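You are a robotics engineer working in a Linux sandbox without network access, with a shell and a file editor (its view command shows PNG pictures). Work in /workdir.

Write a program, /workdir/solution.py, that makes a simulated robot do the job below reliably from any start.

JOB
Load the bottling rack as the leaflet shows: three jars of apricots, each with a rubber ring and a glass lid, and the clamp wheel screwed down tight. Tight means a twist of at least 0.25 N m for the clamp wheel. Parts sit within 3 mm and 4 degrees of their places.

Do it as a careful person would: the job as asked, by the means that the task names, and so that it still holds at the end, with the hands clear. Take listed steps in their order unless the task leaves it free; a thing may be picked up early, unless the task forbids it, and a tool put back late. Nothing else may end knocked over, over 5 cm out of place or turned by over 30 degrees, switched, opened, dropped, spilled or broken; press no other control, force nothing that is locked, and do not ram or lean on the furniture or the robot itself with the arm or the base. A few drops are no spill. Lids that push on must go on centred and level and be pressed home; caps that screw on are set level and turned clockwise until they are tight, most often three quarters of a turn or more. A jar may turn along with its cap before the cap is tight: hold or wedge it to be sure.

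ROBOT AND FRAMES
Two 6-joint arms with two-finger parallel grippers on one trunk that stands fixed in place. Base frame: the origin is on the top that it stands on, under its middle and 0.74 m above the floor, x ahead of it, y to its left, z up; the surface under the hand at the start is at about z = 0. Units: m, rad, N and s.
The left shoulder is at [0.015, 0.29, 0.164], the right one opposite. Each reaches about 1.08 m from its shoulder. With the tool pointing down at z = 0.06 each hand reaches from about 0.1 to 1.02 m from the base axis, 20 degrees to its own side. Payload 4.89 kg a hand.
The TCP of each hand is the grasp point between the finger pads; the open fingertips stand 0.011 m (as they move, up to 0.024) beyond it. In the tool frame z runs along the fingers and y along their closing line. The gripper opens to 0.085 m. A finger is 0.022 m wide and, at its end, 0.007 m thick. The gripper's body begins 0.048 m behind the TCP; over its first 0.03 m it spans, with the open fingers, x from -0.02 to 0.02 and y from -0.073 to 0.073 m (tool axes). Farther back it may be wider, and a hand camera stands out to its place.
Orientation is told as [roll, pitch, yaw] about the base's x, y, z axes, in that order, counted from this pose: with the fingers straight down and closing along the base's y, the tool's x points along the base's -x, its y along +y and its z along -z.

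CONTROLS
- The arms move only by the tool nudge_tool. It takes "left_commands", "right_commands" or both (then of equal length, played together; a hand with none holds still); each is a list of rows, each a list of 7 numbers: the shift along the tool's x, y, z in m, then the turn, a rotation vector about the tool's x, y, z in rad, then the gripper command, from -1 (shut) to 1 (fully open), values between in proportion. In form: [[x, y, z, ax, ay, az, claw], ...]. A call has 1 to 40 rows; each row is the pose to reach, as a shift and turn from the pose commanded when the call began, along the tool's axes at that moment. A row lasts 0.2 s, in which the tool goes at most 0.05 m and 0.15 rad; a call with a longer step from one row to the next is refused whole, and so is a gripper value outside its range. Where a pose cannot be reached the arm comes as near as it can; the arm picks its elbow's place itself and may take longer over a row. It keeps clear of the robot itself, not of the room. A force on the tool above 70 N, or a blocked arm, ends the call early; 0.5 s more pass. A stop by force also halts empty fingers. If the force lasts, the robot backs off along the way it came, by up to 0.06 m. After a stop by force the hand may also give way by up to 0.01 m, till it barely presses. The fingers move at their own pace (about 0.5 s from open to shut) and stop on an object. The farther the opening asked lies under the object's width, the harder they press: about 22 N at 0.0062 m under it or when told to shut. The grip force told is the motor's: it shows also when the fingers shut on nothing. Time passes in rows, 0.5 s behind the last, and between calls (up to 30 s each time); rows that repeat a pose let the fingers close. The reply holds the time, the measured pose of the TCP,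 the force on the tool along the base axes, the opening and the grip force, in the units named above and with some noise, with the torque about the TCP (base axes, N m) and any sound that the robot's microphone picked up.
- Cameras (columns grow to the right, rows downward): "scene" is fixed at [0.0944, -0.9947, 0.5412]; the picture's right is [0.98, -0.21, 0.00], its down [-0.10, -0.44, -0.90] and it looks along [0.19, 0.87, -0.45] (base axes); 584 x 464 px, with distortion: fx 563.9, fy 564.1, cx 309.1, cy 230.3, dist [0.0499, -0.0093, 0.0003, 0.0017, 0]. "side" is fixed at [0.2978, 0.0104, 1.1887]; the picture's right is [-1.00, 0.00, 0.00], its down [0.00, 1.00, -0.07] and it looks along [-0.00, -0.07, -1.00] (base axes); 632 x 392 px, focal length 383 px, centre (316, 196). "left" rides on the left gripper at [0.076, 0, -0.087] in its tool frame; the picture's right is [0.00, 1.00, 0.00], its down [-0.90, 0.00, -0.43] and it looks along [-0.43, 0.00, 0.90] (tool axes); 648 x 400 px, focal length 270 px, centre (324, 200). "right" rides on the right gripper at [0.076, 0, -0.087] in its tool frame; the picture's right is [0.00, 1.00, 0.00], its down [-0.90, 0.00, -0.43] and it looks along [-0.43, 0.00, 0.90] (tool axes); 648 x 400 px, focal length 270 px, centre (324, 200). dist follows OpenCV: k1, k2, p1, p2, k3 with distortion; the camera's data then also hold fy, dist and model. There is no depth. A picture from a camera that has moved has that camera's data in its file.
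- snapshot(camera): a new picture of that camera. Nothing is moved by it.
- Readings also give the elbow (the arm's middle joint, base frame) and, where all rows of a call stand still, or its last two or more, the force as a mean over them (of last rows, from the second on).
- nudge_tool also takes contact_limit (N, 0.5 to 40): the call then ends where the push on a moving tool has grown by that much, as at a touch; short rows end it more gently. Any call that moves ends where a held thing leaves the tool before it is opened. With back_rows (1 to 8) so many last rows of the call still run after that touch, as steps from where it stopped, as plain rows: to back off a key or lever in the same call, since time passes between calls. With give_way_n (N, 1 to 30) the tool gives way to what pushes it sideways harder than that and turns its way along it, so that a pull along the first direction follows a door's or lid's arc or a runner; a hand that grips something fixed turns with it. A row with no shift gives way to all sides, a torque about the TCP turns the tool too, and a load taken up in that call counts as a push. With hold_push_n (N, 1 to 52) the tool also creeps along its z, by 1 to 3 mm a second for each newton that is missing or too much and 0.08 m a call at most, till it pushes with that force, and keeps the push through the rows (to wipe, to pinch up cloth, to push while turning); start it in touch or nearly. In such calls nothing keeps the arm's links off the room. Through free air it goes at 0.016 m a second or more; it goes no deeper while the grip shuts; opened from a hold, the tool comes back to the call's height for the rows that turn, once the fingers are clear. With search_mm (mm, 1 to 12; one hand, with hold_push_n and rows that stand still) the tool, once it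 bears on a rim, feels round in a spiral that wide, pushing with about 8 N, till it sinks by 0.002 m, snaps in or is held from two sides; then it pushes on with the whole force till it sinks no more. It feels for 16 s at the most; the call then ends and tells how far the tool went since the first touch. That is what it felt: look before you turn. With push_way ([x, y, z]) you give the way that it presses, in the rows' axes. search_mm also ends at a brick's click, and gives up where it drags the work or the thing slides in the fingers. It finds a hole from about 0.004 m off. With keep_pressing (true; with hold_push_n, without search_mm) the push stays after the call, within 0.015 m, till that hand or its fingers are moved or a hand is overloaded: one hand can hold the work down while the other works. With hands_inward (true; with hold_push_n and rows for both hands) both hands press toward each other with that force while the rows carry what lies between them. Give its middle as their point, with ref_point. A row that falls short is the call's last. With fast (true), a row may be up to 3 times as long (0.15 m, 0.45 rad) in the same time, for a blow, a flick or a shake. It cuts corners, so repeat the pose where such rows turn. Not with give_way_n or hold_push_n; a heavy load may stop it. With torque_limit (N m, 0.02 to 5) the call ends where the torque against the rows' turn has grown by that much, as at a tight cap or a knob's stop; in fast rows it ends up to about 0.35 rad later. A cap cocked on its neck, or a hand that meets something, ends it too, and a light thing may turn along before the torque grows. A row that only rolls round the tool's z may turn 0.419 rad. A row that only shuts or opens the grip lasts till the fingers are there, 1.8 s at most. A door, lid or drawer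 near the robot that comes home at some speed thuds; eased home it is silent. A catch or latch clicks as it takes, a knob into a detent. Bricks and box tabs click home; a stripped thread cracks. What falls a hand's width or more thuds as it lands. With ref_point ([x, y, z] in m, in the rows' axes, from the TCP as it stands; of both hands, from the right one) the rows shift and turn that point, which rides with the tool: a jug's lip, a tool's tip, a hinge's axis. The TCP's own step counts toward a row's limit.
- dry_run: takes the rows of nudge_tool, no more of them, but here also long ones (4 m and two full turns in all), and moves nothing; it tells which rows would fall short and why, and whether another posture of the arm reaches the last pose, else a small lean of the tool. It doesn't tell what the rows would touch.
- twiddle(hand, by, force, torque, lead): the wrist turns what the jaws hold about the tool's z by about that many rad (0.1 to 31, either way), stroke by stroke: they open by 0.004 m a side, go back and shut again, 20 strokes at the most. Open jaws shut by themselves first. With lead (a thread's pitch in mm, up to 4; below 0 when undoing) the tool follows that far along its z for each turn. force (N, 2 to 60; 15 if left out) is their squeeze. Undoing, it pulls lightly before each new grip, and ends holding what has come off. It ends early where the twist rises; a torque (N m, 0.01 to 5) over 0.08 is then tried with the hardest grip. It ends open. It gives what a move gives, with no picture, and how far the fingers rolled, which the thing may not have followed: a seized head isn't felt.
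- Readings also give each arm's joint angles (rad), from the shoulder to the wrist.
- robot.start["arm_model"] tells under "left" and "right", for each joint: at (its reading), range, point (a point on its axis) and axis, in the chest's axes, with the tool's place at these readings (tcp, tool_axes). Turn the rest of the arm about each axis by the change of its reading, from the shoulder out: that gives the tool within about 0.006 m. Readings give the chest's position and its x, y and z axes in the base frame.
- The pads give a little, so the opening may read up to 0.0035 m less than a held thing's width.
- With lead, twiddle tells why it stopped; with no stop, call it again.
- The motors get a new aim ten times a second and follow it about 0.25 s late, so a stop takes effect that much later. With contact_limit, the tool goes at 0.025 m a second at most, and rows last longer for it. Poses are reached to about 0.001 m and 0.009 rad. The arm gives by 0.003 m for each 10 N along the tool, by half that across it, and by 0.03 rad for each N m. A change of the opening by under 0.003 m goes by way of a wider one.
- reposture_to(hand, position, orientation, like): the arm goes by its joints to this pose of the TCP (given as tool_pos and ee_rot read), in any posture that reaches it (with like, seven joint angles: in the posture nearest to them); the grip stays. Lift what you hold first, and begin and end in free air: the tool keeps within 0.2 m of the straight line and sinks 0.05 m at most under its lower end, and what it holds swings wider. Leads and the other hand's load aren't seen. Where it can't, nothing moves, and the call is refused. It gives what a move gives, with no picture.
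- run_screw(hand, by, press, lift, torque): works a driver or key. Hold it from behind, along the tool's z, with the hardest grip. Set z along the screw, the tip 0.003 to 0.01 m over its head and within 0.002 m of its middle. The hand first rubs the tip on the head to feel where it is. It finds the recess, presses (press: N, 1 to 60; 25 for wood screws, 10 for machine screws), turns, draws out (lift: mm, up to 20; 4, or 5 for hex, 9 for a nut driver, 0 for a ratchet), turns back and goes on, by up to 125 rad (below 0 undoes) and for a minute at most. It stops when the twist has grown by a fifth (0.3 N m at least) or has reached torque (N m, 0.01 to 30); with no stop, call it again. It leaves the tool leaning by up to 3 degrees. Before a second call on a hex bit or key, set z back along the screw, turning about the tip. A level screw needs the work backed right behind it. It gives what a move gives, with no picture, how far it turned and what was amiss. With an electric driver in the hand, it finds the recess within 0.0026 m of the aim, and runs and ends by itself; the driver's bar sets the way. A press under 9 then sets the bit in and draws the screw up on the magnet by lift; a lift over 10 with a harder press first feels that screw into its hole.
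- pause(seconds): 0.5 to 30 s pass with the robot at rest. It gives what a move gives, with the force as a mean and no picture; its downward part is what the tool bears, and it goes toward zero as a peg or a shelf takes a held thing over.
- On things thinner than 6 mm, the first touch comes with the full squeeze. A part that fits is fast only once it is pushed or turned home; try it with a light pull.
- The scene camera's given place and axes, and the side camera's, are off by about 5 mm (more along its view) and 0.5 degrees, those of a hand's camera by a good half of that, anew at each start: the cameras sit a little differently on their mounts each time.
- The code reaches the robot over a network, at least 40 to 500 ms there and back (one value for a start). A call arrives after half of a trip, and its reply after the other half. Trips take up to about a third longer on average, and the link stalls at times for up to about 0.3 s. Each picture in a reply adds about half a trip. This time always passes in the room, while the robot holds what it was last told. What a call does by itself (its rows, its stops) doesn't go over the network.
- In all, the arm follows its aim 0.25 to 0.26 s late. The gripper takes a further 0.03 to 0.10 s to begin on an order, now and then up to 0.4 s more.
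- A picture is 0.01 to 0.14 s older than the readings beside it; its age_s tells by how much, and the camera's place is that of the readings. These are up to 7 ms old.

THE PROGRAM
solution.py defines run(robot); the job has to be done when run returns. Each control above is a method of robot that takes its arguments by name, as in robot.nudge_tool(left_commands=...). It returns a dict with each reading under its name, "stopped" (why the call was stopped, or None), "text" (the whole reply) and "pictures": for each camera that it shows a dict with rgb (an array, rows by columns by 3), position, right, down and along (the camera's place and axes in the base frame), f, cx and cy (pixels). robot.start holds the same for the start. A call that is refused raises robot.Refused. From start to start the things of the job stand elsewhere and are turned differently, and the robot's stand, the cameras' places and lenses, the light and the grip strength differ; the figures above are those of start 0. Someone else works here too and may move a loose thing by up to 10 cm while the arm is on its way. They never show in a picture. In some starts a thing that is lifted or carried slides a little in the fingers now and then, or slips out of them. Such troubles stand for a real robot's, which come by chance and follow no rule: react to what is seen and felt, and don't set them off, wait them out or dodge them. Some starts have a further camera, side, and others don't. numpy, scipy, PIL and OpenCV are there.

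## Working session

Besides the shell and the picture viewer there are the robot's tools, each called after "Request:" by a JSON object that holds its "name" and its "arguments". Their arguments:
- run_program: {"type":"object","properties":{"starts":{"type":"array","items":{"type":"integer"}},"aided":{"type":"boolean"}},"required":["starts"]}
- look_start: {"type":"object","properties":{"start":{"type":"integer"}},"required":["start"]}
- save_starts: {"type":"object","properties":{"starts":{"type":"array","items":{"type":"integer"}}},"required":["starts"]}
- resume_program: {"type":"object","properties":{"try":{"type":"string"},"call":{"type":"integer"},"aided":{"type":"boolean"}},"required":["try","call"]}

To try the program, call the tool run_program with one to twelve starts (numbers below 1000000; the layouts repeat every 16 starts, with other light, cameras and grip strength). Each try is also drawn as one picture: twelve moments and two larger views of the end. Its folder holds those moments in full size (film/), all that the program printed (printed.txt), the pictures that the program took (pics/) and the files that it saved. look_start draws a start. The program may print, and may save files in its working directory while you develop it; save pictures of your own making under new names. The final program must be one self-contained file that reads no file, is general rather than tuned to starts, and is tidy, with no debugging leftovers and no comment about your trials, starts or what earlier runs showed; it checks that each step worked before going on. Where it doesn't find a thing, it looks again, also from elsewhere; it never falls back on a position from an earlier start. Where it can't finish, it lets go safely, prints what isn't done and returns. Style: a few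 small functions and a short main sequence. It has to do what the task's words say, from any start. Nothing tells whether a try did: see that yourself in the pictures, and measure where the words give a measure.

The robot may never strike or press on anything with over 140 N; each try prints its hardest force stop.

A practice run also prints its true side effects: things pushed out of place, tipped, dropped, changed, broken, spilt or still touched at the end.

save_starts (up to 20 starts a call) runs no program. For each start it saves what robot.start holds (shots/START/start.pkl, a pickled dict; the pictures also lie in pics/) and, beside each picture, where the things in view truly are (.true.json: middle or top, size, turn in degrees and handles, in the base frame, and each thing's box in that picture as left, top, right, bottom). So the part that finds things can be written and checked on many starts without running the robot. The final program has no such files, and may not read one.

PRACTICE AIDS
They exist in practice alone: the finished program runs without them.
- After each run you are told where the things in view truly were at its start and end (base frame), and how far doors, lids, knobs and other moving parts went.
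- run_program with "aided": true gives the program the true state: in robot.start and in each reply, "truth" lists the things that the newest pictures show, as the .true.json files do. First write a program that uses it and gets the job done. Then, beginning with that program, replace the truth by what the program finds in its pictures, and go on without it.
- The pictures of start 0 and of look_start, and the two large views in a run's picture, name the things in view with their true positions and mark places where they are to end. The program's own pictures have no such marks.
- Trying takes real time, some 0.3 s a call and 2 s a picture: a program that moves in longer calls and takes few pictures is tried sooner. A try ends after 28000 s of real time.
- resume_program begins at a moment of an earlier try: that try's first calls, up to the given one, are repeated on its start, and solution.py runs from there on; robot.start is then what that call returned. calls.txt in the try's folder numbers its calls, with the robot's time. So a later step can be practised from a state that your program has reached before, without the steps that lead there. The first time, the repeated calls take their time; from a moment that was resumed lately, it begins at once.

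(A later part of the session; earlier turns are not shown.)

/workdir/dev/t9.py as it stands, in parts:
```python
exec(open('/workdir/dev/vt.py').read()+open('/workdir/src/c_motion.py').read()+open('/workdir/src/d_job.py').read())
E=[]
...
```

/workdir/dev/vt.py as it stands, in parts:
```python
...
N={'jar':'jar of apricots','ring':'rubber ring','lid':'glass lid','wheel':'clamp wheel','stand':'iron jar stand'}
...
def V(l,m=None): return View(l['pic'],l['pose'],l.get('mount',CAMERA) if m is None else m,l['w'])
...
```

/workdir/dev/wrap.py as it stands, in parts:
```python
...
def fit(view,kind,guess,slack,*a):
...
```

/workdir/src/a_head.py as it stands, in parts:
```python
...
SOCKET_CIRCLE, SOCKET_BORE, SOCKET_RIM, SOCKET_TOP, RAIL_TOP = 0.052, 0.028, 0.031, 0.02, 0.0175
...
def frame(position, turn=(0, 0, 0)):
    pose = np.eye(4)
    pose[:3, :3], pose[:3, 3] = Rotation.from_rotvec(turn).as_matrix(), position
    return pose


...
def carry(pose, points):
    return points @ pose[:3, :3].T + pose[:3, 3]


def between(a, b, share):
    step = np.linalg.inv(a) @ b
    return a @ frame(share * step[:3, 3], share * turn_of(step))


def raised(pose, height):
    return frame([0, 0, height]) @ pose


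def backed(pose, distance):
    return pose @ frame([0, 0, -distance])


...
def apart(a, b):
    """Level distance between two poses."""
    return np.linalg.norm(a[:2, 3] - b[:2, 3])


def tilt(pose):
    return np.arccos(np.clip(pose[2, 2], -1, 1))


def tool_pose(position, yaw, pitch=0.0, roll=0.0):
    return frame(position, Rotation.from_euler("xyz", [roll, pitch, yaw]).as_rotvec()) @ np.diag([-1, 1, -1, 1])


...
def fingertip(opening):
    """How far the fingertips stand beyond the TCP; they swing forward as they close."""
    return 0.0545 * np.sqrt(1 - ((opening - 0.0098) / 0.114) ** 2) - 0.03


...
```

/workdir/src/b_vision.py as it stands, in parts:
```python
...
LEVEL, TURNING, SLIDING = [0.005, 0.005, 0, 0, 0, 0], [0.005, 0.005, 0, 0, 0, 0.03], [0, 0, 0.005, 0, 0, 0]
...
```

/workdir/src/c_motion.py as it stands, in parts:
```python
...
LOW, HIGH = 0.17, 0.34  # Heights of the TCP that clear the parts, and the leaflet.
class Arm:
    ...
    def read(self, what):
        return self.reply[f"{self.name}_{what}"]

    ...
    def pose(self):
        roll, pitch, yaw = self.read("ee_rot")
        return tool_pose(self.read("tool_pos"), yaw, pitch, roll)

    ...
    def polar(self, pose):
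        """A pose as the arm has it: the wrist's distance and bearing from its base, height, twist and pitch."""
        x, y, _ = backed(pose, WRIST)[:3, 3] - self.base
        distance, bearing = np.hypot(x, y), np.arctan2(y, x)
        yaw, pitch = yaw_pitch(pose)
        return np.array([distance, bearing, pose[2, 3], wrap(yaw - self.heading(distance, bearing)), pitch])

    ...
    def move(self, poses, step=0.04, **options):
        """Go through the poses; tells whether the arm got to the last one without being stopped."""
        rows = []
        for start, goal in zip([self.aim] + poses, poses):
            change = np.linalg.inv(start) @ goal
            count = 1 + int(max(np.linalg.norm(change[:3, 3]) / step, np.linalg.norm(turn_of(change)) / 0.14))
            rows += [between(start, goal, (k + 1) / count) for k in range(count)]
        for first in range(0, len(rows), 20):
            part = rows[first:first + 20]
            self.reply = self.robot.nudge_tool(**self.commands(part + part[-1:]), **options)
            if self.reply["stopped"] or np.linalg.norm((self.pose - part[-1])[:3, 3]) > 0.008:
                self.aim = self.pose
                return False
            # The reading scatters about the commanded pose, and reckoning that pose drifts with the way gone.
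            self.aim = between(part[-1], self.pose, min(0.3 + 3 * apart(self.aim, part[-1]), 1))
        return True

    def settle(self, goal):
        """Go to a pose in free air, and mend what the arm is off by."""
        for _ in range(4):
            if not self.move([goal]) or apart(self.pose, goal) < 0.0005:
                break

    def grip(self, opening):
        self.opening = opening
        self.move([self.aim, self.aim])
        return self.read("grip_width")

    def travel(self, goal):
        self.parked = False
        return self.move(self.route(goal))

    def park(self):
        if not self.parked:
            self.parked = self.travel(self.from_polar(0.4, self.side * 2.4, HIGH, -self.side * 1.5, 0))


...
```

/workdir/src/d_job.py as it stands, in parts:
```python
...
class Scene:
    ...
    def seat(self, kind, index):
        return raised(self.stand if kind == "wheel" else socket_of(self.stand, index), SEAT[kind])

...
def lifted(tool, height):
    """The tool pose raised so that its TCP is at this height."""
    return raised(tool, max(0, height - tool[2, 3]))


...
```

```bash
cd /workdir; python3 - <<'E'
p='src/c_motion.py'; s=open(p).read()
old=s[s.index('            if self.reply["stopped"] or np.linalg.norm'):s.index("        return True\n\n    def settle")]
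new='''            miss = np.linalg.norm((self.pose - part[-1])[:3, 3])
            if self.reply["stopped"] or miss > 0.008:
                self.aim = self.pose
                return False
            # A small miss is mostly the arm's scatter; a larger one shows where the commanded pose really lies.
            self.aim = between(part[-1], self.pose, min(0.3 + 250 * miss, 0.9))
'''
s=s.replace(old,new); open(p,'w').write(s)
E
cat > dev/ex6.py <<'E'
def run(robot):
    A=Arm(robot,'left'); B=Arm(robot,'right')
    for a in (A,B): a.move([lifted(a.aim,HIGH)])
    B.park(); A.travel(tool_pose([.35,-.15,.25],-1,.2))
    def rings(): return [t for t in robot.snapshot(camera='left')['truth'] if t['name']=='rubber ring']
    R=sorted(rings(),key=lambda t:-t['centre'][1]); key=int(round(R[0]['centre'][0]*1000))%4
    depth=float(__import__('os').environ.get('D',0))
    cases=[(d,o,a) for o in (.051,.049,.046) for d in (.003,.0015,.0005) for a in (0,.5)]
    print('key',key,len(R)); r=R.pop(0); ya=np.radians(r['yaw'])
    for d,o,a in cases:
        c=r['centre']; part=frame([c[0],c[1],RAIL_TOP])
        T=min((backed(tool_pose([c[0],c[1],RAIL_TOP-d],ya+a+k),fingertip(.054)) for k in (0,np.pi)),key=lambda T:abs(A.polar(T)[3]))
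        A.opening=.07
        if apart(A.pose,T)>.02: A.travel(raised(T,.03))
        A.settle(raised(T,.02)); A.move([T],step=.01); A.settle(T); e0=(A.pose-T)[:3,3]
        A.grip(o); w=A.read('grip_width'); f=A.read('finger_force'); G=A.pose
        A.move([raised(T,.03)],step=.01); A.move([frame([.04,.04,.06])@T,raised(T,.03)])
        exp=carry(A.pose@np.linalg.inv(G),np.array([c[0],c[1],.019]))
        t=min(rings(),key=lambda t:np.linalg.norm(np.array(t['centre'])-exp))
        print(f"d {d*1000} o {o} a {a} off {np.round(e0*1000,1)} w {w} {A.read('grip_width')} f {f} shift {np.round((np.array(t['centre'])-exp)@A.pose[:3,:3]*1000,1)} tilt {t['tilt']}")
        A.settle(raised(G,.001)); A.grip(.07); A.move([raised(T,.03)],step=.01)
        r=min(rings(),key=lambda t:np.linalg.norm(np.array(t['centre'])-c))
        if r['tilt']>3 or abs(r['centre'][2]-.019)>.0015:
            print('  lost',r['centre'],r['tilt'])
            if not R: break
            r=R.pop(0)
E
cat src/a_head.py src/b_vision.py src/c_motion.py > solution.py; sed -n '/^def lifted/,/^$/p' src/d_job.py >> solution.py; cat dev/ex6.py >> solution.py
```

```text
(no output)
```

Request:
{"name": "run_program", "arguments": {"starts": [1,12,14], "aided": true}}

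```text
start 1: the program ran to its end; ended at 331 s after 301 calls; force stops 0; side effects: none; picture: runs/014_start1/film.png
truly, at the start (base frame, m): iron jar stand middle [0.36, -0.026, 0.05], turned -88.0 degrees; jar of apricots middle [0.28, 0.123, 0.034], turned -118.0 degrees; rubber ring middle [0.177, -0.185, 0.019], turned -73.0 degrees; glass lid middle [0.437, -0.255, 0.007], turned 176.0 degrees; jar of apricots middle [0.165, 0.04, 0.034], turned 85.0 degrees; rubber ring middle [0.201, -0.266, 0.019], turned -73.0 degrees; glass lid middle [0.21, -0.069, 0.007], turned 163.0 degrees; jar of apricots middle [0.262, 0.333, 0.034], turned 74.0 degrees; rubber ring middle [0.225, -0.348, 0.019], turned -73.0 degrees; glass lid middle [0.333, -0.206, 0.007], turned 162.0 degrees; clamp wheel middle [0.397, 0.286, 0.018], turned -163.0 degrees; leaflet middle [0.641, 0.065, 0.133], turned -95.0 degrees
truly, at the end (base frame, m): iron jar stand middle [0.36, -0.026, 0.05], turned -88.0 degrees; jar of apricots middle [0.28, 0.123, 0.034], turned -118.0 degrees; rubber ring middle [0.183, -0.203, 0.019], turned -30.0 degrees; glass lid middle [0.437, -0.255, 0.007], turned 176.0 degrees; jar of apricots middle [0.165, 0.04, 0.034], turned 85.0 degrees; rubber ring middle [0.201, -0.266, 0.019], turned -74.0 degrees; glass lid middle [0.21, -0.069, 0.007], turned 163.0 degrees; jar of apricots middle [0.262, 0.333, 0.034], turned 74.0 degrees; rubber ring middle [0.226, -0.347, 0.019], turned -74.0 degrees; glass lid middle [0.333, -0.206, 0.007], turned 162.0 degrees; clamp wheel middle [0.397, 0.286, 0.018], turned -163.0 degrees; ring rest middle [0.201, -0.266, 0.009], turned -74.0 degrees
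key 1 3
d 3.0 o 0.051 a 0 off [ 0.  -0.4  0.4] w 0.0541 0.0541 f 10.0 shift [ 0.2 -0.2  0.1] tilt 0
d 3.0 o 0.051 a 0.5 off [0.2 0.3 0.1] w 0.054 0.054 f 10.8 shift [ 0.1  0.1 -0.4] tilt 3
d 1.5 o 0.051 a 0 off [-0.9  0.2  0.3] w 0.0543 0.0543 f 10.3 shift [ 0.1 -1.2 -0.7] tilt 4
d 1.5 o 0.051 a 0.5 off [ 0.1  0.  -1.3] w 0.054 0.054 f 9.8 shift [-0.3 -0.5  0.4] tilt 2
d 0.5 o 0.051 a 0 off [0.4 0.1 0.5] w 0.0512 0.0512 f 0.1 shift [ 1.5 -1.6 30.4] tilt 0
d 0.5 o 0.051 a 0.5 off [ 0.2  0.2 -0.1] w 0.054 0.054 f 10.2 shift [0.1 0.1 0.6] tilt 3
d 3.0 o 0.049 a 0 off [-0.2  0.4 -0.5] w 0.0541 0.0541 f 20.3 shift [0.7 0.2 0.5] tilt 0
d 3.0 o 0.049 a 0.5 off [-0.1 -0.4  1.5] w 0.0539 0.0539 f 21.0 shift [-0.5 -0.6 -1.2] tilt 4
d 1.5 o 0.049 a 0 off [-0.1  0.3 -0.6] w 0.054 0.054 f 20.5 shift [ 0.1 -0.  -0. ] tilt 2
d 1.5 o 0.049 a 0.5 off [ 0.2 -0.4 -0.5] w 0.054 0.054 f 20.7 shift [ 0.8 -0.1  0.5] tilt 1
d 0.5 o 0.049 a 0 off [-0.8  0.  -0.1] w 0.0493 0.0493 f 0.1 shift [ 3.8  0.2 29.2] tilt 0
d 0.5 o 0.049 a 0.5 off [ 0.  -0.3 -0. ] w 0.0494 0.0494 f 0.1 shift [-20.5  -4.6  30.9] tilt 0
d 3.0 o 0.046 a 0 off [-0.8  0.6  0.3] w 0.0527 0.0527 f 27.7 shift [ 0.2 -0.6  0.5] tilt 1
d 3.0 o 0.046 a 0.5 off [ 0.3  0.3 -0.6] w 0.0522 0.0522 f 27.6 shift [-0.3  0.6  0.5] tilt 0
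d 1.5 o 0.046 a 0 off [0.  0.4 0.6] w 0.0528 0.0528 f 27.8 shift [ 0.1  0.7 -1.6] tilt 6
d 1.5 o 0.046 a 0.5 off [-0.4 -0.1  0.2] w 0.0524 0.0524 f 28.1 shift [ 1.2 -0.5  0.1] tilt 3
d 0.5 o 0.046 a 0 off [-0.1  0.2 -0.1] w 0.0524 0.0524 f 28.0 shift [ 0.3 -1.   0.7] tilt 2
d 0.5 o 0.046 a 0.5 off [ 0.1 -0.1 -0.2] w 0.0523 0.0523 f 28.2 shift [ 0.3 -0.2 -0.5] tilt 3

start 12: the program ran to its end; ended at 283 s after 245 calls; force stops 0; side effects: none; picture: runs/014_start12/film.png
truly, at the start (base frame, m): iron jar stand middle [0.261, -0.032, 0.05], turned 85.0 degrees; jar of apricots middle [0.448, -0.06, 0.034], turned 22.0 degrees; rubber ring middle [0.261, -0.197, 0.019], turned -94.0 degrees; glass lid middle [0.11, -0.176, 0.007], turned -145.0 degrees; jar of apricots middle [0.15, 0.179, 0.034], turned -132.0 degrees; rubber ring middle [0.255, -0.282, 0.019], turned -94.0 degrees; glass lid middle [0.415, -0.359, 0.007], turned -11.0 degrees; jar of apricots middle [0.151, 0.325, 0.034], turned -30.0 degrees; rubber ring middle [0.25, -0.367, 0.019], turned -94.0 degrees; glass lid middle [0.387, -0.442, 0.007], turned 4.0 degrees; clamp wheel middle [0.387, 0.212, 0.018], turned -107.0 degrees; leaflet middle [0.613, -0.107, 0.133], turned -94.0 degrees; ring rest middle [0.255, -0.282, 0.009], turned -94.0 degrees
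truly, at the end (base frame, m): iron jar stand middle [0.261, -0.032, 0.05], turned 85.0 degrees; jar of apricots middle [0.448, -0.06, 0.034], turned 22.0 degrees; rubber ring middle [0.258, -0.196, 0.019], turned -98.0 degrees; glass lid middle [0.11, -0.176, 0.007], turned -145.0 degrees; jar of apricots middle [0.15, 0.179, 0.034], turned -132.0 degrees; rubber ring middle [0.255, -0.282, 0.019], turned -94.0 degrees; glass lid middle [0.415, -0.359, 0.007], turned -11.0 degrees; jar of apricots middle [0.151, 0.325, 0.034], turned -30.0 degrees; rubber ring middle [0.25, -0.367, 0.019], turned -94.0 degrees; glass lid middle [0.387, -0.442, 0.007], turned 4.0 degrees; clamp wheel middle [0.387, 0.212, 0.018], turned -107.0 degrees; ring rest middle [0.255, -0.282, 0.009], turned -94.0 degrees; leaflet middle [0.613, -0.107, 0.133], turned -94.0 degrees
key 1 3
d 3.0 o 0.051 a 0 off [ 0.3  0.2 -0. ] w 0.054 0.054 f 7.0 shift [-0.6  0.4 -0. ] tilt 1
d 3.0 o 0.051 a 0.5 off [ 0.4  0.1 -0. ] w 0.0538 0.0538 f 7.6 shift [ 0.1 -0.7  0. ] tilt 4
d 1.5 o 0.051 a 0 off [ 0.3 -0.3  0.3] w 0.054 0.054 f 6.9 shift [-0.4  0.5  0.5] tilt 1
d 1.5 o 0.051 a 0.5 off [-0.1 -0.2  0.5] w 0.0541 0.0541 f 6.9 shift [ 0.3  0.2 -0.6] tilt 1
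d 0.5 o 0.051 a 0 off [0.2 0.2 0.3] w 0.0541 0.0541 f 6.8 shift [0.3 0.8 0.5] tilt 1
d 0.5 o 0.051 a 0.5 off [ 0.   0.2 -0.3] w 0.054 0.054 f 7.0 shift [ 0.7 -0.   0.6] tilt 1
d 3.0 o 0.049 a 0 off [ 0.2 -0.2  0.2] w 0.054 0.054 f 15.2 shift [-0.3  0.3  0.6] tilt 3
d 3.0 o 0.049 a 0.5 off [-0.2  0.2  0.2] w 0.0539 0.0539 f 15.8 shift [-0.6  0.1  0.7] tilt 1
d 1.5 o 0.049 a 0 off [-0.2 -0.3  0.3] w 0.054 0.054 f 15.6 shift [-0.7  0.2 -0.3] tilt 2
d 1.5 o 0.049 a 0.5 off [-0.2 -0.1  0.4] w 0.0541 0.0541 f 15.1 shift [-0.1 -0.9 -0.5] tilt 4
d 0.5 o 0.049 a 0 off [0.4 0.  0.6] w 0.0496 0.0492 f 1.2 shift [ 0.3  0.3 28.5] tilt 0
d 0.5 o 0.049 a 0.5 off [-0.1 -0.2 -0.4] w 0.054 0.054 f 15.3 shift [-0.  -0.2 -0.4] tilt 5
d 3.0 o 0.046 a 0 off [0.3 0.2 0.3] w 0.0541 0.0541 f 25.0 shift [0.9 0.8 0.2] tilt 2
d 3.0 o 0.046 a 0.5 off [-0.6 -0.1 -0.2] w 0.0542 0.0542 f 25.9 shift [0.1 0.  0.5] tilt 2
d 1.5 o 0.046 a 0 off [ 0.1  0.2 -0. ] w 0.0541 0.0541 f 25.3 shift [0.9 0.  0.7] tilt 2
d 1.5 o 0.046 a 0.5 off [-0.1  0.3  0.2] w 0.0542 0.0542 f 25.4 shift [0.7 0.3 0.2] tilt 1
d 0.5 o 0.046 a 0 off [ 0.   0.  -0.1] w 0.0537 0.0537 f 25.5 shift [-0.  -0.2  0. ] tilt 2
d 0.5 o 0.046 a 0.5 off [ 0.1  0.3 -0.4] w 0.054 0.054 f 25.7 shift [ 0.  -0.1  0.1] tilt 2

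start 14: the program ran to its end; ended at 348 s after 284 calls; force stops 0; side effects: none; picture: runs/014_start14/film.png
truly, at the start (base frame, m): iron jar stand middle [0.264, -0.018, 0.05], turned 5.0 degrees; jar of apricots middle [0.208, 0.22, 0.034], turned 139.0 degrees; rubber ring middle [0.234, -0.216, 0.019], turned -113.0 degrees; glass lid middle [0.43, -0.118, 0.007], turned 42.0 degrees; jar of apricots middle [0.301, 0.336, 0.034], turned 129.0 degrees; rubber ring middle [0.201, -0.295, 0.019], turned -113.0 degrees; glass lid middle [0.434, 0.117, 0.007], turned 39.0 degrees; jar of apricots middle [0.095, 0.295, 0.034], turned 173.0 degrees; rubber ring middle [0.168, -0.373, 0.019], turned -113.0 degrees; glass lid middle [0.347, -0.428, 0.007], turned -32.0 degrees; clamp wheel middle [0.49, 0.253, 0.018], turned -174.0 degrees; leaflet middle [0.635, -0.109, 0.133], turned -88.0 degrees
truly, at the end (base frame, m): iron jar stand middle [0.264, -0.018, 0.05], turned 5.0 degrees; jar of apricots middle [0.208, 0.22, 0.034], turned 139.0 degrees; rubber ring middle [0.241, -0.222, 0.019], turned -117.0 degrees; glass lid middle [0.43, -0.118, 0.007], turned 42.0 degrees; jar of apricots middle [0.301, 0.336, 0.034], turned 129.0 degrees; rubber ring middle [0.202, -0.295, 0.019], turned -113.0 degrees; glass lid middle [0.434, 0.117, 0.007], turned 39.0 degrees; jar of apricots middle [0.095, 0.295, 0.034], turned 173.0 degrees; rubber ring middle [0.169, -0.374, 0.019], turned -113.0 degrees; glass lid middle [0.347, -0.428, 0.007], turned -32.0 degrees; clamp wheel middle [0.49, 0.253, 0.018], turned -174.0 degrees; ring rest middle [0.202, -0.295, 0.009], turned -113.0 degrees; leaflet middle [0.635, -0.109, 0.133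], turned -88.0 degrees
key 2 3
d 3.0 o 0.051 a 0 off [-0.3 -0.2  0.9] w 0.0541 0.0541 f 9.5 shift [-1.1  0.1  0. ] tilt 2
d 3.0 o 0.051 a 0.5 off [-0.2  0.4  0.6] w 0.054 0.054 f 9.0 shift [-0.3 -1.1  0.2] tilt 3
d 1.5 o 0.051 a 0 off [ 0.   0.4 -0.5] w 0.0541 0.0541 f 11.8 shift [-0.  -0.2 -0. ] tilt 2
d 1.5 o 0.051 a 0.5 off [ 0.3 -0.1 -0.2] w 0.0541 0.0541 f 12.0 shift [-1.   0.9 -0.6] tilt 1
d 0.5 o 0.051 a 0 off [ 0.1 -0.3  1.1] w 0.0511 0.0511 f 0.0 shift [ 1.2 -0.4 29. ] tilt 0
d 0.5 o 0.051 a 0.5 off [ 0.  -0.2  0.4] w 0.0511 0.0511 f 0.1 shift [ 1.8 -0.4 29.4] tilt 0
d 3.0 o 0.049 a 0 off [0.  0.3 0.4] w 0.054 0.054 f 21.2 shift [ 0.6 -0.   0.4] tilt 1
d 3.0 o 0.049 a 0.5 off [ 0.4 -0.2  0.3] w 0.0542 0.0542 f 18.6 shift [-0.7  1.  -1. ] tilt 2
d 1.5 o 0.049 a 0 off [0.1 0.  0.3] w 0.0539 0.0539 f 18.6 shift [ 0.7 -0.6 -0.2] tilt 2
d 1.5 o 0.049 a 0.5 off [ 0.  -0.1  0.1] w 0.0542 0.0542 f 18.6 shift [-0.2 -0.1  0.2] tilt 2
d 0.5 o 0.049 a 0 off [0.  0.  0.1] w 0.0493 0.0493 f 0.1 shift [-1.   2.1 28.6] tilt 0
d 0.5 o 0.049 a 0.5 off [-0.2  0.3  0.1] w 0.054 0.054 f 18.5 shift [-0.2 -0.5  0.2] tilt 0
d 3.0 o 0.046 a 0 off [ 0.1  0.3 -0.5] w 0.0542 0.0542 f 31.4 shift [ 0.3 -0.4  0.1] tilt 1
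d 3.0 o 0.046 a 0.5 off [0.3 0.1 0.3] w 0.0538 0.0538 f 31.1 shift [-0.4  0.8 -0.4] tilt 4
d 1.5 o 0.046 a 0 off [-0.2  0.1  1. ] w 0.0541 0.0541 f 30.6 shift [ 0.3 -0.1 -0.1] tilt 2
d 1.5 o 0.046 a 0.5 off [0.1 0.1 0.1] w 0.0542 0.0542 f 31.5 shift [-0.4 -0.1 -0.3] tilt 1
d 0.5 o 0.046 a 0 off [ 0.2  0.3 -0.1] w 0.0539 0.0539 f 31.2 shift [1.4 0.1 0.5] tilt 0
d 0.5 o 0.046 a 0.5 off [ 0.3  0.  -0.9] w 0.0535 0.0535 f 31.3 shift [-0.6 -0.  -2.3] tilt 7
```

```bash
cd /workdir; cat > dev/ex7.py <<'E'
import pickle
def run(robot):
    A=Arm(robot,'left'); B=Arm(robot,'right'); LOG=[]
    for a in (A,B): a.move([lifted(a.aim,HIGH)])
    B.park(); A.travel(tool_pose([.35,-.15,.25],-1,.2))
    def things(n='rubber ring',tag=''):
        s=robot.snapshot(camera='left'); p=s['pictures']['left']
        LOG.append(dict(hand='left',tag=tag,step='',pose=A.pose,w=A.read('grip_width'),mount=A.mount,truth=s['truth'],pic={k:(cv2.imencode('.png',v)[1] if k=='rgb' else v) for k,v in p.items()}))
        return [t for t in s['truth'] if t['name']==n]
    def near(c,n='rubber ring',tag=''): return min(things(n,tag),key=lambda t:np.linalg.norm(np.array(t['centre'][:2])-c[:2]))
    def gr(c,z,ya): return min((backed(tool_pose([c[0],c[1],z],ya+k),fingertip(.054)) for k in (0,np.pi)),key=lambda T:abs(A.polar(T)[3]))
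    R=sorted(things(),key=lambda t:-t['centre'][1]); r=R[0]; ya=np.radians(r['yaw'])
    def take(c,z,o,ya):
        T=gr(c,z,ya); A.opening=.07; A.travel(raised(T,.03)); A.move([T],step=.01); A.settle(T); A.grip(o)
        s=f"off {np.round((A.pose-T)[:3,3]*1000,1)} w {A.read('grip_width')} F {A.read('wrist_force')}"; G=A.pose
        A.move([raised(T,.03)],step=.01); return G,s
    G,s=take(r['centre'],RAIL_TOP-.0035,.049,ya)
    every=robot.start['truth']; P=np.array([t['centre'][:2] for t in every])
    c=max(([x,y] for x in np.arange(.25,.4,.03) for y in np.arange(-.1,.3,.03)),key=lambda c:np.linalg.norm(P-c,axis=1).min())
    T=gr(c,0,ya); A.travel(raised(T,.03)); A.move([raised(T,-.005)],step=.003,contact_limit=4); print('table at',round((A.pose-T)[2,3]*1000,1)); A.grip(.07); A.move([raised(T,.04)])
    for z,o in [(z,o) for z in (.0005,-.0005,-.0015,-.003) for o in (.049,.046)]:
        r=near(np.array(c)); c=r['centre']; G,s=take(c,z,o,ya)
        exp=carry(A.pose@np.linalg.inv(G),np.array([c[0],c[1],.0015])); t=near(exp)
        print(z*1000,o,s,A.read('grip_width'),np.round((np.array(t['centre'])-exp)@A.pose[:3,:3]*1000,1),t['tilt'])
        A.move([raised(G,.002)],step=.01); A.grip(.07); A.move([raised(G,.04)])
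    J=[t for t in every if t['name']=='jar of apricots']; j=min(J,key=lambda t:abs(np.hypot(t['centre'][0]-.06,t['centre'][1]-.42)-.5))['centre']
    A.travel(tool_pose([.35,-.15,.25],-1,.2)); r=sorted(things(),key=lambda t:t['centre'][1])[1]; G,s=take(r['centre'],RAIL_TOP-.0035,.049,ya)
    for dx,dy in ((0,0),(1,0),(0,1),(-1.5,0),(0,-1.5),(2,0),(0,2),(-3,0),(0,3)):
        T=gr(j,.06-.0035,0); A.travel(raised(T,.04)); j=near(np.array(j),'jar of apricots','over')['centre']; T=gr(j,.06-.0035,0)
        h=min((t for t in LOG[-1]['truth'] if t['name']=='rubber ring'),key=lambda t:-t['centre'][2]); e=np.array(h['centre'])-A.pose[:3,3]
        T=frame([dx*.001-e[0],dy*.001-e[1],0])@T
        A.settle(raised(T,.012)); A.move([raised(T,-.006)],step=.002,contact_limit=3)
        t=near(np.array(j),tag='down'); jj=[q for q in LOG[-1]['truth'] if q['name']=='jar of apricots']; jj=min(jj,key=lambda q:np.linalg.norm(np.array(q['centre'])-j))['centre']
        print((dx,dy),'hand',np.round(e*1000,1),h['tilt'],'off',np.round((A.pose-T)[:3,3]*1000,1),'ring',np.round((np.array(t['centre'])-[j[0],j[1],.0615])*1000,1),t['tilt'],'jar moved',np.round((np.array(jj)-j)*1000),A.read('grip_width'))
        A.grip(.07); A.move([raised(T,.05)],step=.01); t=near(np.array(j),tag='left'); print('    released',np.round((np.array(t['centre'])-[j[0],j[1],.0615])*1000,1),t['tilt'])
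        A.travel(tool_pose([.35,-.15,.25],-1,.2))
        if abs(t['centre'][2]-.0615)<.012:
            T=gr(t['centre'],t['centre'][2]-.0015-.0005,0); A.travel(raised(T,.03)); A.move([T],step=.01); A.grip(.046); A.move([raised(T,.03)],step=.005)
            jj=near(np.array(j),'jar of apricots')
            if jj['centre'][2]>.04: print('jar lifted'); A.move([T],step=.005); A.grip(.07); A.move([raised(T,.03)]); break
            if A.read('grip_width')<.05: print('no regrasp'); A.grip(.07); break
    pickle.dump(LOG,open('log.pkl','wb'))
E
cat src/a_head.py src/b_vision.py src/c_motion.py > solution.py; sed -n '/^def lifted/,/^$/p' src/d_job.py >> solution.py; cat dev/ex7.py >> solution.py
```

```text
(no output)
```

Request:
{"name": "run_program", "arguments": {"starts": [1,14], "aided": true}}

```text
start 1: the program ran to its end; ended at 185 s after 138 calls; force stops 0; side effects: none; picture: runs/015_start1/film.png
truly, at the start (base frame, m): iron jar stand middle [0.36, -0.026, 0.05], turned -88.0 degrees; jar of apricots middle [0.28, 0.123, 0.034], turned -118.0 degrees; rubber ring middle [0.177, -0.185, 0.019], turned -73.0 degrees; glass lid middle [0.437, -0.255, 0.007], turned 176.0 degrees; jar of apricots middle [0.165, 0.04, 0.034], turned 85.0 degrees; rubber ring middle [0.201, -0.266, 0.019], turned -73.0 degrees; glass lid middle [0.21, -0.069, 0.007], turned 163.0 degrees; jar of apricots middle [0.262, 0.333, 0.034], turned 74.0 degrees; rubber ring middle [0.225, -0.348, 0.019], turned -73.0 degrees; glass lid middle [0.333, -0.206, 0.007], turned 162.0 degrees; clamp wheel middle [0.397, 0.286, 0.018], turned -163.0 degrees; leaflet middle [0.641, 0.065, 0.133], turned -95.0 degrees
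truly, at the end (base frame, m): iron jar stand middle [0.36, -0.026, 0.05], turned -88.0 degrees; jar of apricots middle [0.28, 0.123, 0.034], turned -118.0 degrees; rubber ring middle [0.403, 0.14, 0.002], turned -77.0 degrees; glass lid middle [0.437, -0.255, 0.007], turned 176.0 degrees; jar of apricots middle [0.165, 0.042, 0.034], turned 84.0 degrees; rubber ring middle [0.166, 0.043, 0.062], turned 0.0 degrees; glass lid middle [0.21, -0.069, 0.007], turned 163.0 degrees; jar of apricots middle [0.262, 0.333, 0.034], turned 74.0 degrees; rubber ring middle [0.225, -0.348, 0.019], turned -73.0 degrees; glass lid middle [0.333, -0.206, 0.007], turned 162.0 degrees; clamp wheel middle [0.397, 0.286, 0.018], turned -163.0 degrees; ring rest middle [0.201, -0.266, 0.009], turned -73.0 degrees
table at 0.2
0.5 0.049 off [ 0.3 -0.2  2.6] w 0.0501 F [-2.1, -0.4, 7.6] 0.0489 [-0.9  4.3  5.6] 0
0.5 0.046 off [ 0.6 -0.4  3.4] w 0.0465 F [-0.4, 0.6, 10.5] 0.0462 [-0.7 -3.7 23.4] 0
-0.5 0.049 off [-0.1  0.5  0.8] w 0.0541 F [-1.1, 0.3, 4.2] 0.0541 [ 0.3 -0.4 -1.7] 1
-0.5 0.046 off [ 0.4 -0.2  0.4] w 0.0538 F [-1.0, 0.9, 2.9] 0.0538 [-0.5  0.2 -0.7] 2
-1.5 0.049 off [0.6 0.7 1.8] w 0.0539 F [0.5, 0.4, 3.0] 0.0539 [-0.1  0.8 -3.1] 1
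-1.5 0.046 off [0.6 0.3 2. ] w 0.0539 F [-0.9, 1.2, 5.4] 0.0539 [ 0.   0.9 -4. ] 4
-3.0 0.049 off [0.2 0.  3.1] w 0.0539 F [-2.1, 1.0, 9.8] 0.0539 [-0.7  0.4 -2.7] 3
-3.0 0.046 off [ 0.1 -0.2  3.1] w 0.0541 F [-1.1, 0.9, 8.9] 0.0541 [-0.8 -0.8 -1.6] 1
(0, 0) hand [ -0.6  -0.1 -15.7] 1 off [0.9 0.5 3.1] ring [1.  0.  2.5] 1 jar moved [0. 0. 0.] 0.0539
    released [1.  0.  0.5] 0
no regrasp

start 14: the program ran to its end; ended at 216 s after 144 calls; force stops 0; side effects: none; picture: runs/015_start14/film.png
truly, at the start (base frame, m): iron jar stand middle [0.264, -0.018, 0.05], turned 5.0 degrees; jar of apricots middle [0.208, 0.22, 0.034], turned 139.0 degrees; rubber ring middle [0.234, -0.216, 0.019], turned -113.0 degrees; glass lid middle [0.43, -0.118, 0.007], turned 42.0 degrees; jar of apricots middle [0.301, 0.336, 0.034], turned 129.0 degrees; rubber ring middle [0.201, -0.295, 0.019], turned -113.0 degrees; glass lid middle [0.434, 0.117, 0.007], turned 39.0 degrees; jar of apricots middle [0.095, 0.295, 0.034], turned 173.0 degrees; rubber ring middle [0.168, -0.373, 0.019], turned -113.0 degrees; glass lid middle [0.347, -0.428, 0.007], turned -32.0 degrees; clamp wheel middle [0.49, 0.253, 0.018], turned -174.0 degrees; leaflet middle [0.635, -0.109, 0.133], turned -88.0 degrees
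truly, at the end (base frame, m): iron jar stand middle [0.264, -0.018, 0.05], turned 5.0 degrees; jar of apricots middle [0.208, 0.22, 0.034], turned 139.0 degrees; rubber ring middle [0.278, 0.109, 0.002], turned -113.0 degrees; glass lid middle [0.43, -0.118, 0.007], turned 42.0 degrees; jar of apricots middle [0.301, 0.337, 0.034], turned 131.0 degrees; rubber ring middle [0.301, 0.338, 0.062], turned 0.0 degrees; glass lid middle [0.434, 0.117, 0.007], turned 39.0 degrees; jar of apricots middle [0.095, 0.295, 0.034], turned 173.0 degrees; rubber ring middle [0.168, -0.373, 0.019], turned -113.0 degrees; glass lid middle [0.347, -0.428, 0.007], turned -32.0 degrees; clamp wheel middle [0.49, 0.253, 0.018], turned -174.0 degrees
table at 0.3
0.5 0.049 off [ 0.5 -0.3  3.3] w 0.0491 F [-0.5, -0.7, 6.4] 0.049 [-1.3  0.7 24.3] 0
0.5 0.046 off [-0.4 -0.4  3.5] w 0.0474 F [-4.0, 2.9, 10.9] 0.046 [0.2 0.1 5.6] 0
-0.5 0.049 off [0.  0.2 0.6] w 0.054 F [-1.0, 0.0, 4.8] 0.054 [ 0.5 -0.  -0.5] 1
-0.5 0.046 off [ 0.4 -0.2  0.7] w 0.0542 F [0.6, 0.4, 1.0] 0.0542 [ 0.3  0.5 -3.6] 5
-1.5 0.049 off [0.3 0.9 1.8] w 0.0541 F [-1.0, 0.2, 5.6] 0.0541 [-0.1  0.2 -0.2] 1
-1.5 0.046 off [ 0.  -0.1  1.8] w 0.054 F [-1.0, 0.8, 6.9] 0.054 [ 0.3  0.2 -3.7] 4
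-3.0 0.049 off [-0.5  0.2  3.3] w 0.0533 F [-2.5, 1.6, 13.5] 0.0533 [ 0.3 -0.8 -6.6] 12
-3.0 0.046 off [0.8 0.3 3.2] w 0.0541 F [-1.9, 2.0, 12.5] 0.0541 [ 0.2  0.7 -4.2] 6
(0, 0) hand [ -0.3  -0.5 -16.1] 1 off [0.3 0.6 3.2] ring [0.  1.  2.5] 1 jar moved [0. 0. 0.] 0.0541
    released [0.  1.  0.5] 0
jar lifted
```

```bash
cd /workdir; cat > dev/ex8.py <<'E'
import pickle
def run(robot):
    A=Arm(robot,'left'); B=Arm(robot,'right'); LOG=[]
    for a in (A,B): a.move([lifted(a.aim,HIGH)])
    B.park()
    def things(n,tag=''):
        s=robot.snapshot(camera='left'); p=s['pictures']['left']
        LOG.append(dict(hand='left',tag=tag,step='',pose=A.pose,w=A.read('grip_width'),mount=A.mount,truth=s['truth'],pic={k:(cv2.imencode('.png',v)[1] if k=='rgb' else v) for k,v in p.items()}))
        return [t for t in s['truth'] if t['name']==n]
    def near(c,n,tag=''): return min(things(n,tag),key=lambda t:np.linalg.norm(np.array(t['centre'][:2])-c[:2]))
    def gr(c,z,ya): return min((backed(tool_pose([c[0],c[1],z],ya+k),fingertip(.054)) for k in (0,np.pi)),key=lambda T:abs(A.polar(T)[3]))
    ev=robot.start['truth']; d=lambda t:np.hypot(t['centre'][0]-.06,t['centre'][1]-.42)
    get=lambda n:sorted([t for t in ev if t['name']==n and .3<d(t)<.85],key=d)
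    J,R,Li=get('jar of apricots'),get('rubber ring'),get('glass lid'); key=int(round(J[0]['centre'][0]*1000)); print(len(J),len(R),len(Li))
    offs=[(1.5,0),(0,1.5),(-2,0),(0,-2),(2.5,0),(0,2.5),(-3.5,0),(2,2)]; n=key
    for k,j in enumerate(J):
      for name,P,tips,o,foot,h in (('rubber ring',R,RAIL_TOP-.0035,.049,.06,.003),('glass lid',Li,.003,.04,.063,.014)):
        if k>=len(P): break
        p=P[k]; c=p['centre']; ya=np.radians(p['yaw']) if 'ring' in name else 0
        T=gr(c,tips,ya); A.opening=.07; A.travel(raised(T,.05)); c=near(np.array(c),name)['centre']; T=gr(c,tips,ya); A.move([T],step=.01); A.settle(T); A.grip(o); A.move([raised(T,.03)],step=.01)
        rel=tips-(RAIL_TOP if 'ring' in name else 0); jc=np.array(j['centre'])
        T=gr(jc,foot+rel,0); A.travel(raised(T,.05)); jc=np.array(near(jc,'jar of apricots','over')['centre'])
        hh=max((t for t in LOG[-1]['truth'] if t['name']==name),key=lambda t:t['centre'][2]); e=np.array(hh['centre'])-A.pose[:3,3]
        dx,dy=offs[n%8]; n+=3; T=frame([dx*.001-e[0],dy*.001-e[1],0])@gr(jc,foot+rel,0)
        A.settle(raised(T,.014)); A.move([raised(T,-.006)],step=.002,contact_limit=4)
        def st(tag):
            t=near(jc,name,tag); jj=min((q for q in LOG[-1]['truth'] if q['name']=='jar of apricots'),key=lambda q:np.linalg.norm(np.array(q['centre'])-jc))['centre']
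            return f"{tag}[{len(LOG)-1}] {np.round((np.array(t['centre'])-[jj[0],jj[1],foot+h/2])*1000,1)} t{t['tilt']} j{np.round((jj-jc)[:2]*1000)}",abs(t['centre'][2]-foot-h/2)<.0012 and t['tilt']<2
        s=f"{name} {dx,dy} off {np.round((A.pose-T)[:3,3]*1000,1)} "+st('down')[0]
        A.grip(.07); A.move([raised(T,.05)],step=.01); t,ok=st('rel'); s+=' '+t
        for ya in (np.pi/2,0):
            if ok: break
            T=gr(jc,.0615 if 'ring' in name else .0655,ya); A.move([raised(T,.05)]); A.move([T],step=.005,contact_limit=4); A.settle(T); A.grip(.053); A.grip(.07); A.move([raised(T,.05)],step=.01); t,ok=st('sq'); s+=' '+t
        print(s)
    pickle.dump(LOG,open('log.pkl','wb'))
E
cat src/a_head.py src/b_vision.py src/c_motion.py > solution.py; sed -n '/^def lifted/,/^$/p' src/d_job.py >> solution.py; cat dev/ex8.py >> solution.py
```

```text
(no output)
```

Request:
{"name": "run_program", "arguments": {"starts": [1,0,11], "aided": true}}

```text
start 1: the program ran to its end; ended at 168 s after 117 calls; force stops 0; side effects: none; picture: runs/016_start1/film.png
truly, at the start (base frame, m): iron jar stand middle [0.36, -0.026, 0.05], turned -88.0 degrees; jar of apricots middle [0.28, 0.123, 0.034], turned -118.0 degrees; rubber ring middle [0.177, -0.185, 0.019], turned -73.0 degrees; glass lid middle [0.437, -0.255, 0.007], turned 176.0 degrees; jar of apricots middle [0.165, 0.04, 0.034], turned 85.0 degrees; rubber ring middle [0.201, -0.266, 0.019], turned -73.0 degrees; glass lid middle [0.21, -0.069, 0.007], turned 163.0 degrees; jar of apricots middle [0.262, 0.333, 0.034], turned 74.0 degrees; rubber ring middle [0.225, -0.348, 0.019], turned -73.0 degrees; glass lid middle [0.333, -0.206, 0.007], turned 162.0 degrees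; clamp wheel middle [0.397, 0.286, 0.018], turned -163.0 degrees; leaflet middle [0.641, 0.065, 0.133], turned -95.0 degrees
truly, at the end (base frame, m): iron jar stand middle [0.36, -0.026, 0.05], turned -88.0 degrees; jar of apricots middle [0.281, 0.122, 0.034], turned -117.0 degrees; rubber ring middle [0.281, 0.122, 0.062], turned 0.0 degrees; glass lid middle [0.437, -0.255, 0.007], turned 176.0 degrees; jar of apricots middle [0.168, 0.04, 0.034], turned 85.0 degrees; rubber ring middle [0.136, 0.039, 0.027], turned -90.0 degrees; glass lid middle [0.28, 0.122, 0.07], turned 163.0 degrees; jar of apricots middle [0.262, 0.333, 0.034], turned 74.0 degrees; rubber ring middle [0.225, -0.348, 0.019], turned -73.0 degrees; glass lid middle [0.167, 0.039, 0.068], turned 161.0 degrees; clamp wheel middle [0.397, 0.286, 0.018], turned -163.0 degrees; ring rest middle [0.201, -0.266, 0.009], turned -73.0 degrees
2 3 3
rubber ring (1.5, 0) off [ 0.7 -1.3  2.5] down[2] [1.  0.  1.5] t3 j[ 1. -1.] rel[3] [0.  0.  0.5] t0 j[ 1. -1.]
glass lid (0, -2) off [-0.1  1.3 -0.4] down[6] [0. 0. 0.] t0 j[0. 0.] rel[7] [-1.  0.  0.] t0 j[0. 0.]
rubber ring (-3.5, 0) off [-0.7 -0.9  9. ] down[10] [-4.  -1.   7.5] t3 j[0. 0.] rel[11] [-4.  -1.   4.5] t12 j[0. 0.] sq[12] [-31.   -1.  -34.5] t90 j[2. 0.] sq[13] [-31.   -1.  -34.5] t90 j[2. 0.]
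glass lid (0, 1.5) off [ 1.2 -0.9 -1. ] down[16] [ 1.  1. -2.] t0 j[1. 0.] rel[17] [ 1.  1. -2.] t0 j[1. 0.] sq[18] [-1.  1. -2.] t0 j[1. 0.] sq[19] [-1. -1. -2.] t0 j[1. 0.]

start 0: the program ran to its end; ended at 131 s after 72 calls; force stops 0; side effects: none; picture: runs/016_start0/film.png
truly, at the start (base frame, m): iron jar stand middle [0.346, 0.005, 0.05], turned -101.0 degrees; jar of apricots middle [0.297, -0.167, 0.034], turned -14.0 degrees; rubber ring middle [0.294, -0.272, 0.019], turned -115.0 degrees; glass lid middle [0.425, -0.404, 0.007], turned 126.0 degrees; jar of apricots middle [0.368, 0.347, 0.034], turned -65.0 degrees; rubber ring middle [0.258, -0.349, 0.019], turned -115.0 degrees; glass lid middle [0.433, -0.223, 0.007], turned -95.0 degrees; jar of apricots middle [0.158, 0.081, 0.034], turned 5.0 degrees; rubber ring middle [0.221, -0.426, 0.019], turned -115.0 degrees; glass lid middle [0.452, -0.503, 0.007], turned 159.0 degrees; clamp wheel middle [0.185, 0.23, 0.018], turned -99.0 degrees; leaflet middle [0.633, -0.155, 0.133], turned -85.0 degrees
truly, at the end (base frame, m): iron jar stand middle [0.346, 0.005, 0.05], turned -101.0 degrees; jar of apricots middle [0.297, -0.167, 0.034], turned -14.0 degrees; rubber ring middle [0.37, 0.347, 0.062], turned -1.0 degrees; glass lid middle [0.425, -0.404, 0.007], turned 126.0 degrees; jar of apricots middle [0.369, 0.346, 0.034], turned -64.0 degrees; rubber ring middle [0.159, 0.081, 0.062], turned -5.0 degrees; glass lid middle [0.369, 0.346, 0.07], turned -96.0 degrees; jar of apricots middle [0.159, 0.081, 0.034], turned 5.0 degrees; rubber ring middle [0.221, -0.426, 0.019], turned -115.0 degrees; glass lid middle [0.452, -0.503, 0.007], turned 159.0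 degrees; clamp wheel middle [0.185, 0.23, 0.018], turned -99.0 degrees
3 2 1
rubber ring (1.5, 0) off [ 0.6 -0.1  2.1] down[2] [1.  0.  1.5] t2 j[ 1. -1.] rel[3] [1.  0.  0.5] t0 j[ 1. -1.]
glass lid (0, -2) off [ 0.4 -0.3  4.7] down[6] [ 0. -2.  5.] t1 j[0. 0.] rel[7] [0. 0. 0.] t0 j[0. 0.]
rubber ring (-3.5, 0) off [ 0.1 -0.6  6.7] down[10] [-4.  -1.   6.5] t12 j[0. 0.] rel[11] [-3.  -1.   4.5] t10 j[0. 0.] sq[12] [-3.  -1.   4.5] t10 j[1. 0.] sq[13] [0.  0.  0.5] t0 j[1. 0.]

start 11: the program ran to its end; ended at 190 s after 119 calls; force stops 0; side effects: none; picture: runs/016_start11/film.png
truly, at the start (base frame, m): iron jar stand middle [0.383, 0.055, 0.05], turned -80.0 degrees; jar of apricots middle [0.167, 0.004, 0.034], turned 80.0 degrees; rubber ring middle [0.183, -0.113, 0.019], turned -101.0 degrees; glass lid middle [0.455, -0.149, 0.007], turned 132.0 degrees; jar of apricots middle [0.277, 0.295, 0.034], turned -114.0 degrees; rubber ring middle [0.167, -0.196, 0.019], turned -101.0 degrees; glass lid middle [0.286, -0.261, 0.007], turned -84.0 degrees; jar of apricots middle [0.394, 0.396, 0.034], turned -21.0 degrees; rubber ring middle [0.151, -0.28, 0.019], turned -101.0 degrees; glass lid middle [0.514, -0.322, 0.007], turned 48.0 degrees; clamp wheel middle [0.178, 0.14, 0.018], turned 180.0 degrees; leaflet middle [0.631, 0.019, 0.133], turned -95.0 degrees
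truly, at the end (base frame, m): iron jar stand middle [0.383, 0.055, 0.05], turned -80.0 degrees; jar of apricots middle [0.164, 0.005, 0.034], turned 79.0 degrees; rubber ring middle [0.393, 0.396, 0.062], turned 0.0 degrees; glass lid middle [0.392, 0.396, 0.07], turned 132.0 degrees; jar of apricots middle [0.277, 0.295, 0.034], turned -114.0 degrees; rubber ring middle [0.169, 0.005, 0.066], turned -1.0 degrees; glass lid middle [0.166, 0.005, 0.076], turned -83.0 degrees; jar of apricots middle [0.393, 0.396, 0.034], turned -21.0 degrees; rubber ring middle [0.151, -0.28, 0.019], turned -101.0 degrees; glass lid middle [0.514, -0.322, 0.007], turned 48.0 degrees; clamp wheel middle [0.178, 0.14, 0.018], turned 180.0 degrees; ring rest middle [0.167, -0.196, 0.009], turned -101.0 degrees
2 3 2
rubber ring (-2, 0) off [0.9 0.4 4.5] down[2] [-1.   0.   3.5] t8 j[0. 0.] rel[3] [-1.   0.   0.5] t0 j[0. 0.]
glass lid (0, 2.5) off [-2.3 -1.8 -0.5] down[6] [-1.  0.  0.] t0 j[-1.  0.] rel[7] [-1.  0.  0.] t0 j[-1.  0.]
rubber ring (1.5, 0) off [0.6 0.  3.9] down[10] [ 2.  -1.   4.5] t10 j[0. 1.] rel[11] [2.  0.  4.5] t9 j[0. 1.] sq[12] [ 5.  -1.   4.5] t13 j[-1.  1.] sq[13] [ 5.  -1.   5.5] t13 j[-1.  1.]
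glass lid (0, -2) off [ 0.5 -0.4  8.5] down[16] [ 0. -2.  8.] t0 j[0. 0.] rel[17] [ 2. -2.  6.] t13 j[0. 0.] sq[18] [ 2. -2.  6.] t13 j[-1.  0.] sq[19] [2. 0. 6.] t13 j[-2.  0.]
```

```bash
cd /workdir; cat >> dev/vt.py <<'E'
def load(run):
    L=pickle.load(open(f'/workdir/runs/{run}/log.pkl','rb'))
    for l in L:
        if l['pic']['rgb'].ndim<3: l['pic']['rgb']=cv2.imdecode(l['pic']['rgb'],1)
    return L
E
cat > dev/t10.py <<'E'
exec(open('/workdir/dev/vt.py').read())
for run in ['016_start1','016_start0','016_start11','013_start7','013_start14','013_start1']:
    for i,l in enumerate(load(run)):
        if not(l['tag'] in('rel','sq') or (l['tag']=='is_seated' and 'ring' in l['step'])): continue
        p=l['pose']; n=lambda k:min((t for t in l['truth'] if t['name']==N[k]),key=lambda t:np.linalg.norm(np.array(t['centre'][:2])-p[:2,3]),default=None)
        j,r,li=n('jar'),n('ring'),n('lid')
        if li and np.linalg.norm(np.array(li['centre'][:2])-p[:2,3])<.02: continue
        v=V(l); seat=frame([*j['centre'][:2],j['centre'][2]+.026])
        a,q=fit(v,'ring',seat,LEVEL); b,q2=fit(v,'ring',seat,[.005,.005,.003,.1,.1,0])
        print(run,i,'true',np.round((np.array(r['centre'])-seat[:3,3])*1000-[0,0,1.5]),r['tilt'],f'| level q {q:.2f} d {apart(a,seat)*1000:.1f} | free q {q2:.2f} tilt {np.degrees(tilt(b)):.1f} dz {(b-seat)[2,3]*1000:.1f}')
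E
python3 dev/t10.py; grep -h "place \(jar\|lid\|wheel\|ring\) q" runs/013_start*/trace.txt | awk '{print $4,$6,$(NF-2),$NF}' | sort | tr '\n' ';'; echo; grep -h "find_seat stand" runs/013_start*/trace.txt | awk '{printf "%s:%.1f ", $6, sqrt($(NF-4)^2+$(NF-3)^2)}'
```

```text
016_start1 3 true [0. 0. 1.] 0 | level q 0.65 d 2.4 | free q 0.71 tilt 0.6 dz -1.8
016_start1 11 true [-4. -1.  5.] 12 | level q 0.40 d 1.1 | free q 0.74 tilt 17.9 dz 3.7
016_start1 12 true [-31.  -1. -34.] 90 | level q 0.07 d 3.0 | free q 0.34 tilt 72.8 dz -44.4
016_start1 13 true [-31.  -1. -34.] 90 | level q 0.00 d 0.0 | free q 0.00 tilt 0.0 dz 0.0
016_start0 3 true [1. 0. 1.] 0 | level q 0.65 d 2.7 | free q 0.72 tilt 0.6 dz -2.1
016_start0 11 true [-3. -1.  5.] 10 | level q 0.43 d 2.6 | free q 0.76 tilt 15.9 dz 3.3
016_start0 12 true [-3. -1.  5.] 10 | level q 0.54 d 3.0 | free q 0.65 tilt 5.9 dz 3.0
016_start0 13 true [0. 0. 1.] 0 | level q 0.62 d 2.9 | free q 0.75 tilt 7.3 dz -0.3
016_start11 3 true [-1.  0.  1.] 0 | level q 0.74 d 3.7 | free q 0.65 tilt 0.9 dz -0.3
016_start11 11 true [2. 0. 5.] 9 | level q 0.44 d 6.5 | free q 0.67 tilt 8.9 dz 3.8
016_start11 12 true [ 5. -1.  5.] 13 | level q 0.47 d 3.7 | free q 0.67 tilt 13.4 dz 4.5
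016_start11 13 true [ 5. -1.  6.] 13 | level q 0.34 d 8.2 | free q 0.72 tilt 13.1 dz 4.1
013_start7 27 true [ 0. -1.  1.] 0 | level q 0.77 d 1.4 | free q 0.80 tilt 5.7 dz 2.9
013_start7 33 true [0. 1. 1.] 0 | level q 0.76 d 0.7 | free q 0.76 tilt 5.5 dz 2.7
013_start7 37 true [0. 1. 1.] 0 | level q 0.68 d 0.5 | free q 0.69 tilt 0.6 dz 0.3
013_start14 28 true [1. 0. 1.] 0 | level q 0.76 d 0.6 | free q 0.78 tilt 4.2 dz 2.4
013_start14 33 true [0. 0. 1.] 0 | level q 0.70 d 0.5 | free q 0.78 tilt 5.8 dz 2.0
013_start14 40 true [ 1. -1.  1.] 0 | level q 0.81 d 1.0 | free q 0.99 tilt 4.3 dz 1.2
013_start1 25 true [-1.  0.  1.] 0 | level q 0.71 d 0.4 | free q 0.73 tilt 0.7 dz 0.5
jar 0.24 2.7 0;jar 0.33 0.2 0;jar 0.33 0.7 0;jar 0.33 2.4 0;jar 0.38 2.4 0;jar 0.45 1.3 0;jar 0.49 3.2 0;jar 0.56 2.0 0;jar 0.57 0.9 0;jar 0.59 4.2 0;jar 0.60 -0.6 1;jar 0.60 4.0 0;jar 0.62 3.3 0;jar 0.64 3.5 0;jar 0.70 1.9 0;jar 0.72 3.0 0;jar 0.76 2.4 0;jar 0.89 -0.5 0;lid 0.33 8.6 51;lid 0.55 0.4 0;lid 0.56 -0.8 0;lid 0.65 1.0 0;lid 0.79 -0.4 0;lid 0.83 -0.8 0;ring 0.47 -0.6 3;ring 0.48 0.3 1;ring 0.48 0.8 1;ring 0.49 0.6 1;ring 0.51 0.7 1;ring 0.53 0.4 7;ring 0.54 0.2 2;ring 0.56 -0.9 7;ring 0.57 0.1 10;ring 0.57 0.5 1;ring 0.59 0.5 11;wheel 0.48 0.6 0;wheel 0.49 0.8 0;
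0.94:0.5 0.67:0.2 0.65:0.2 0.94:0.2 0.71:0.4 0.63:0.2 0.52:0.2 0.83:0.8 0.59:1.0 0.42:1.3 0.89:0.1 0.69:0.8 0.38:0.6 0.42:1.1 0.36:0.8 0.37:0.9 0.40:0.4 0.43:0.3 0.46:0.3 0.44:0.6 0.43:0.9 0.36:0.7 0.31:0.9 0.34:0.2 0.91:0.5 0.76:1.1 0.47:1.3 0.95:1.8 0.68:0.7 0.62:0.9 0.50:1.8 0.49:0.6 0.46:1.0 0.45:1.6 0.47:0.6 0.34:1.3 0.47:1.2 
```

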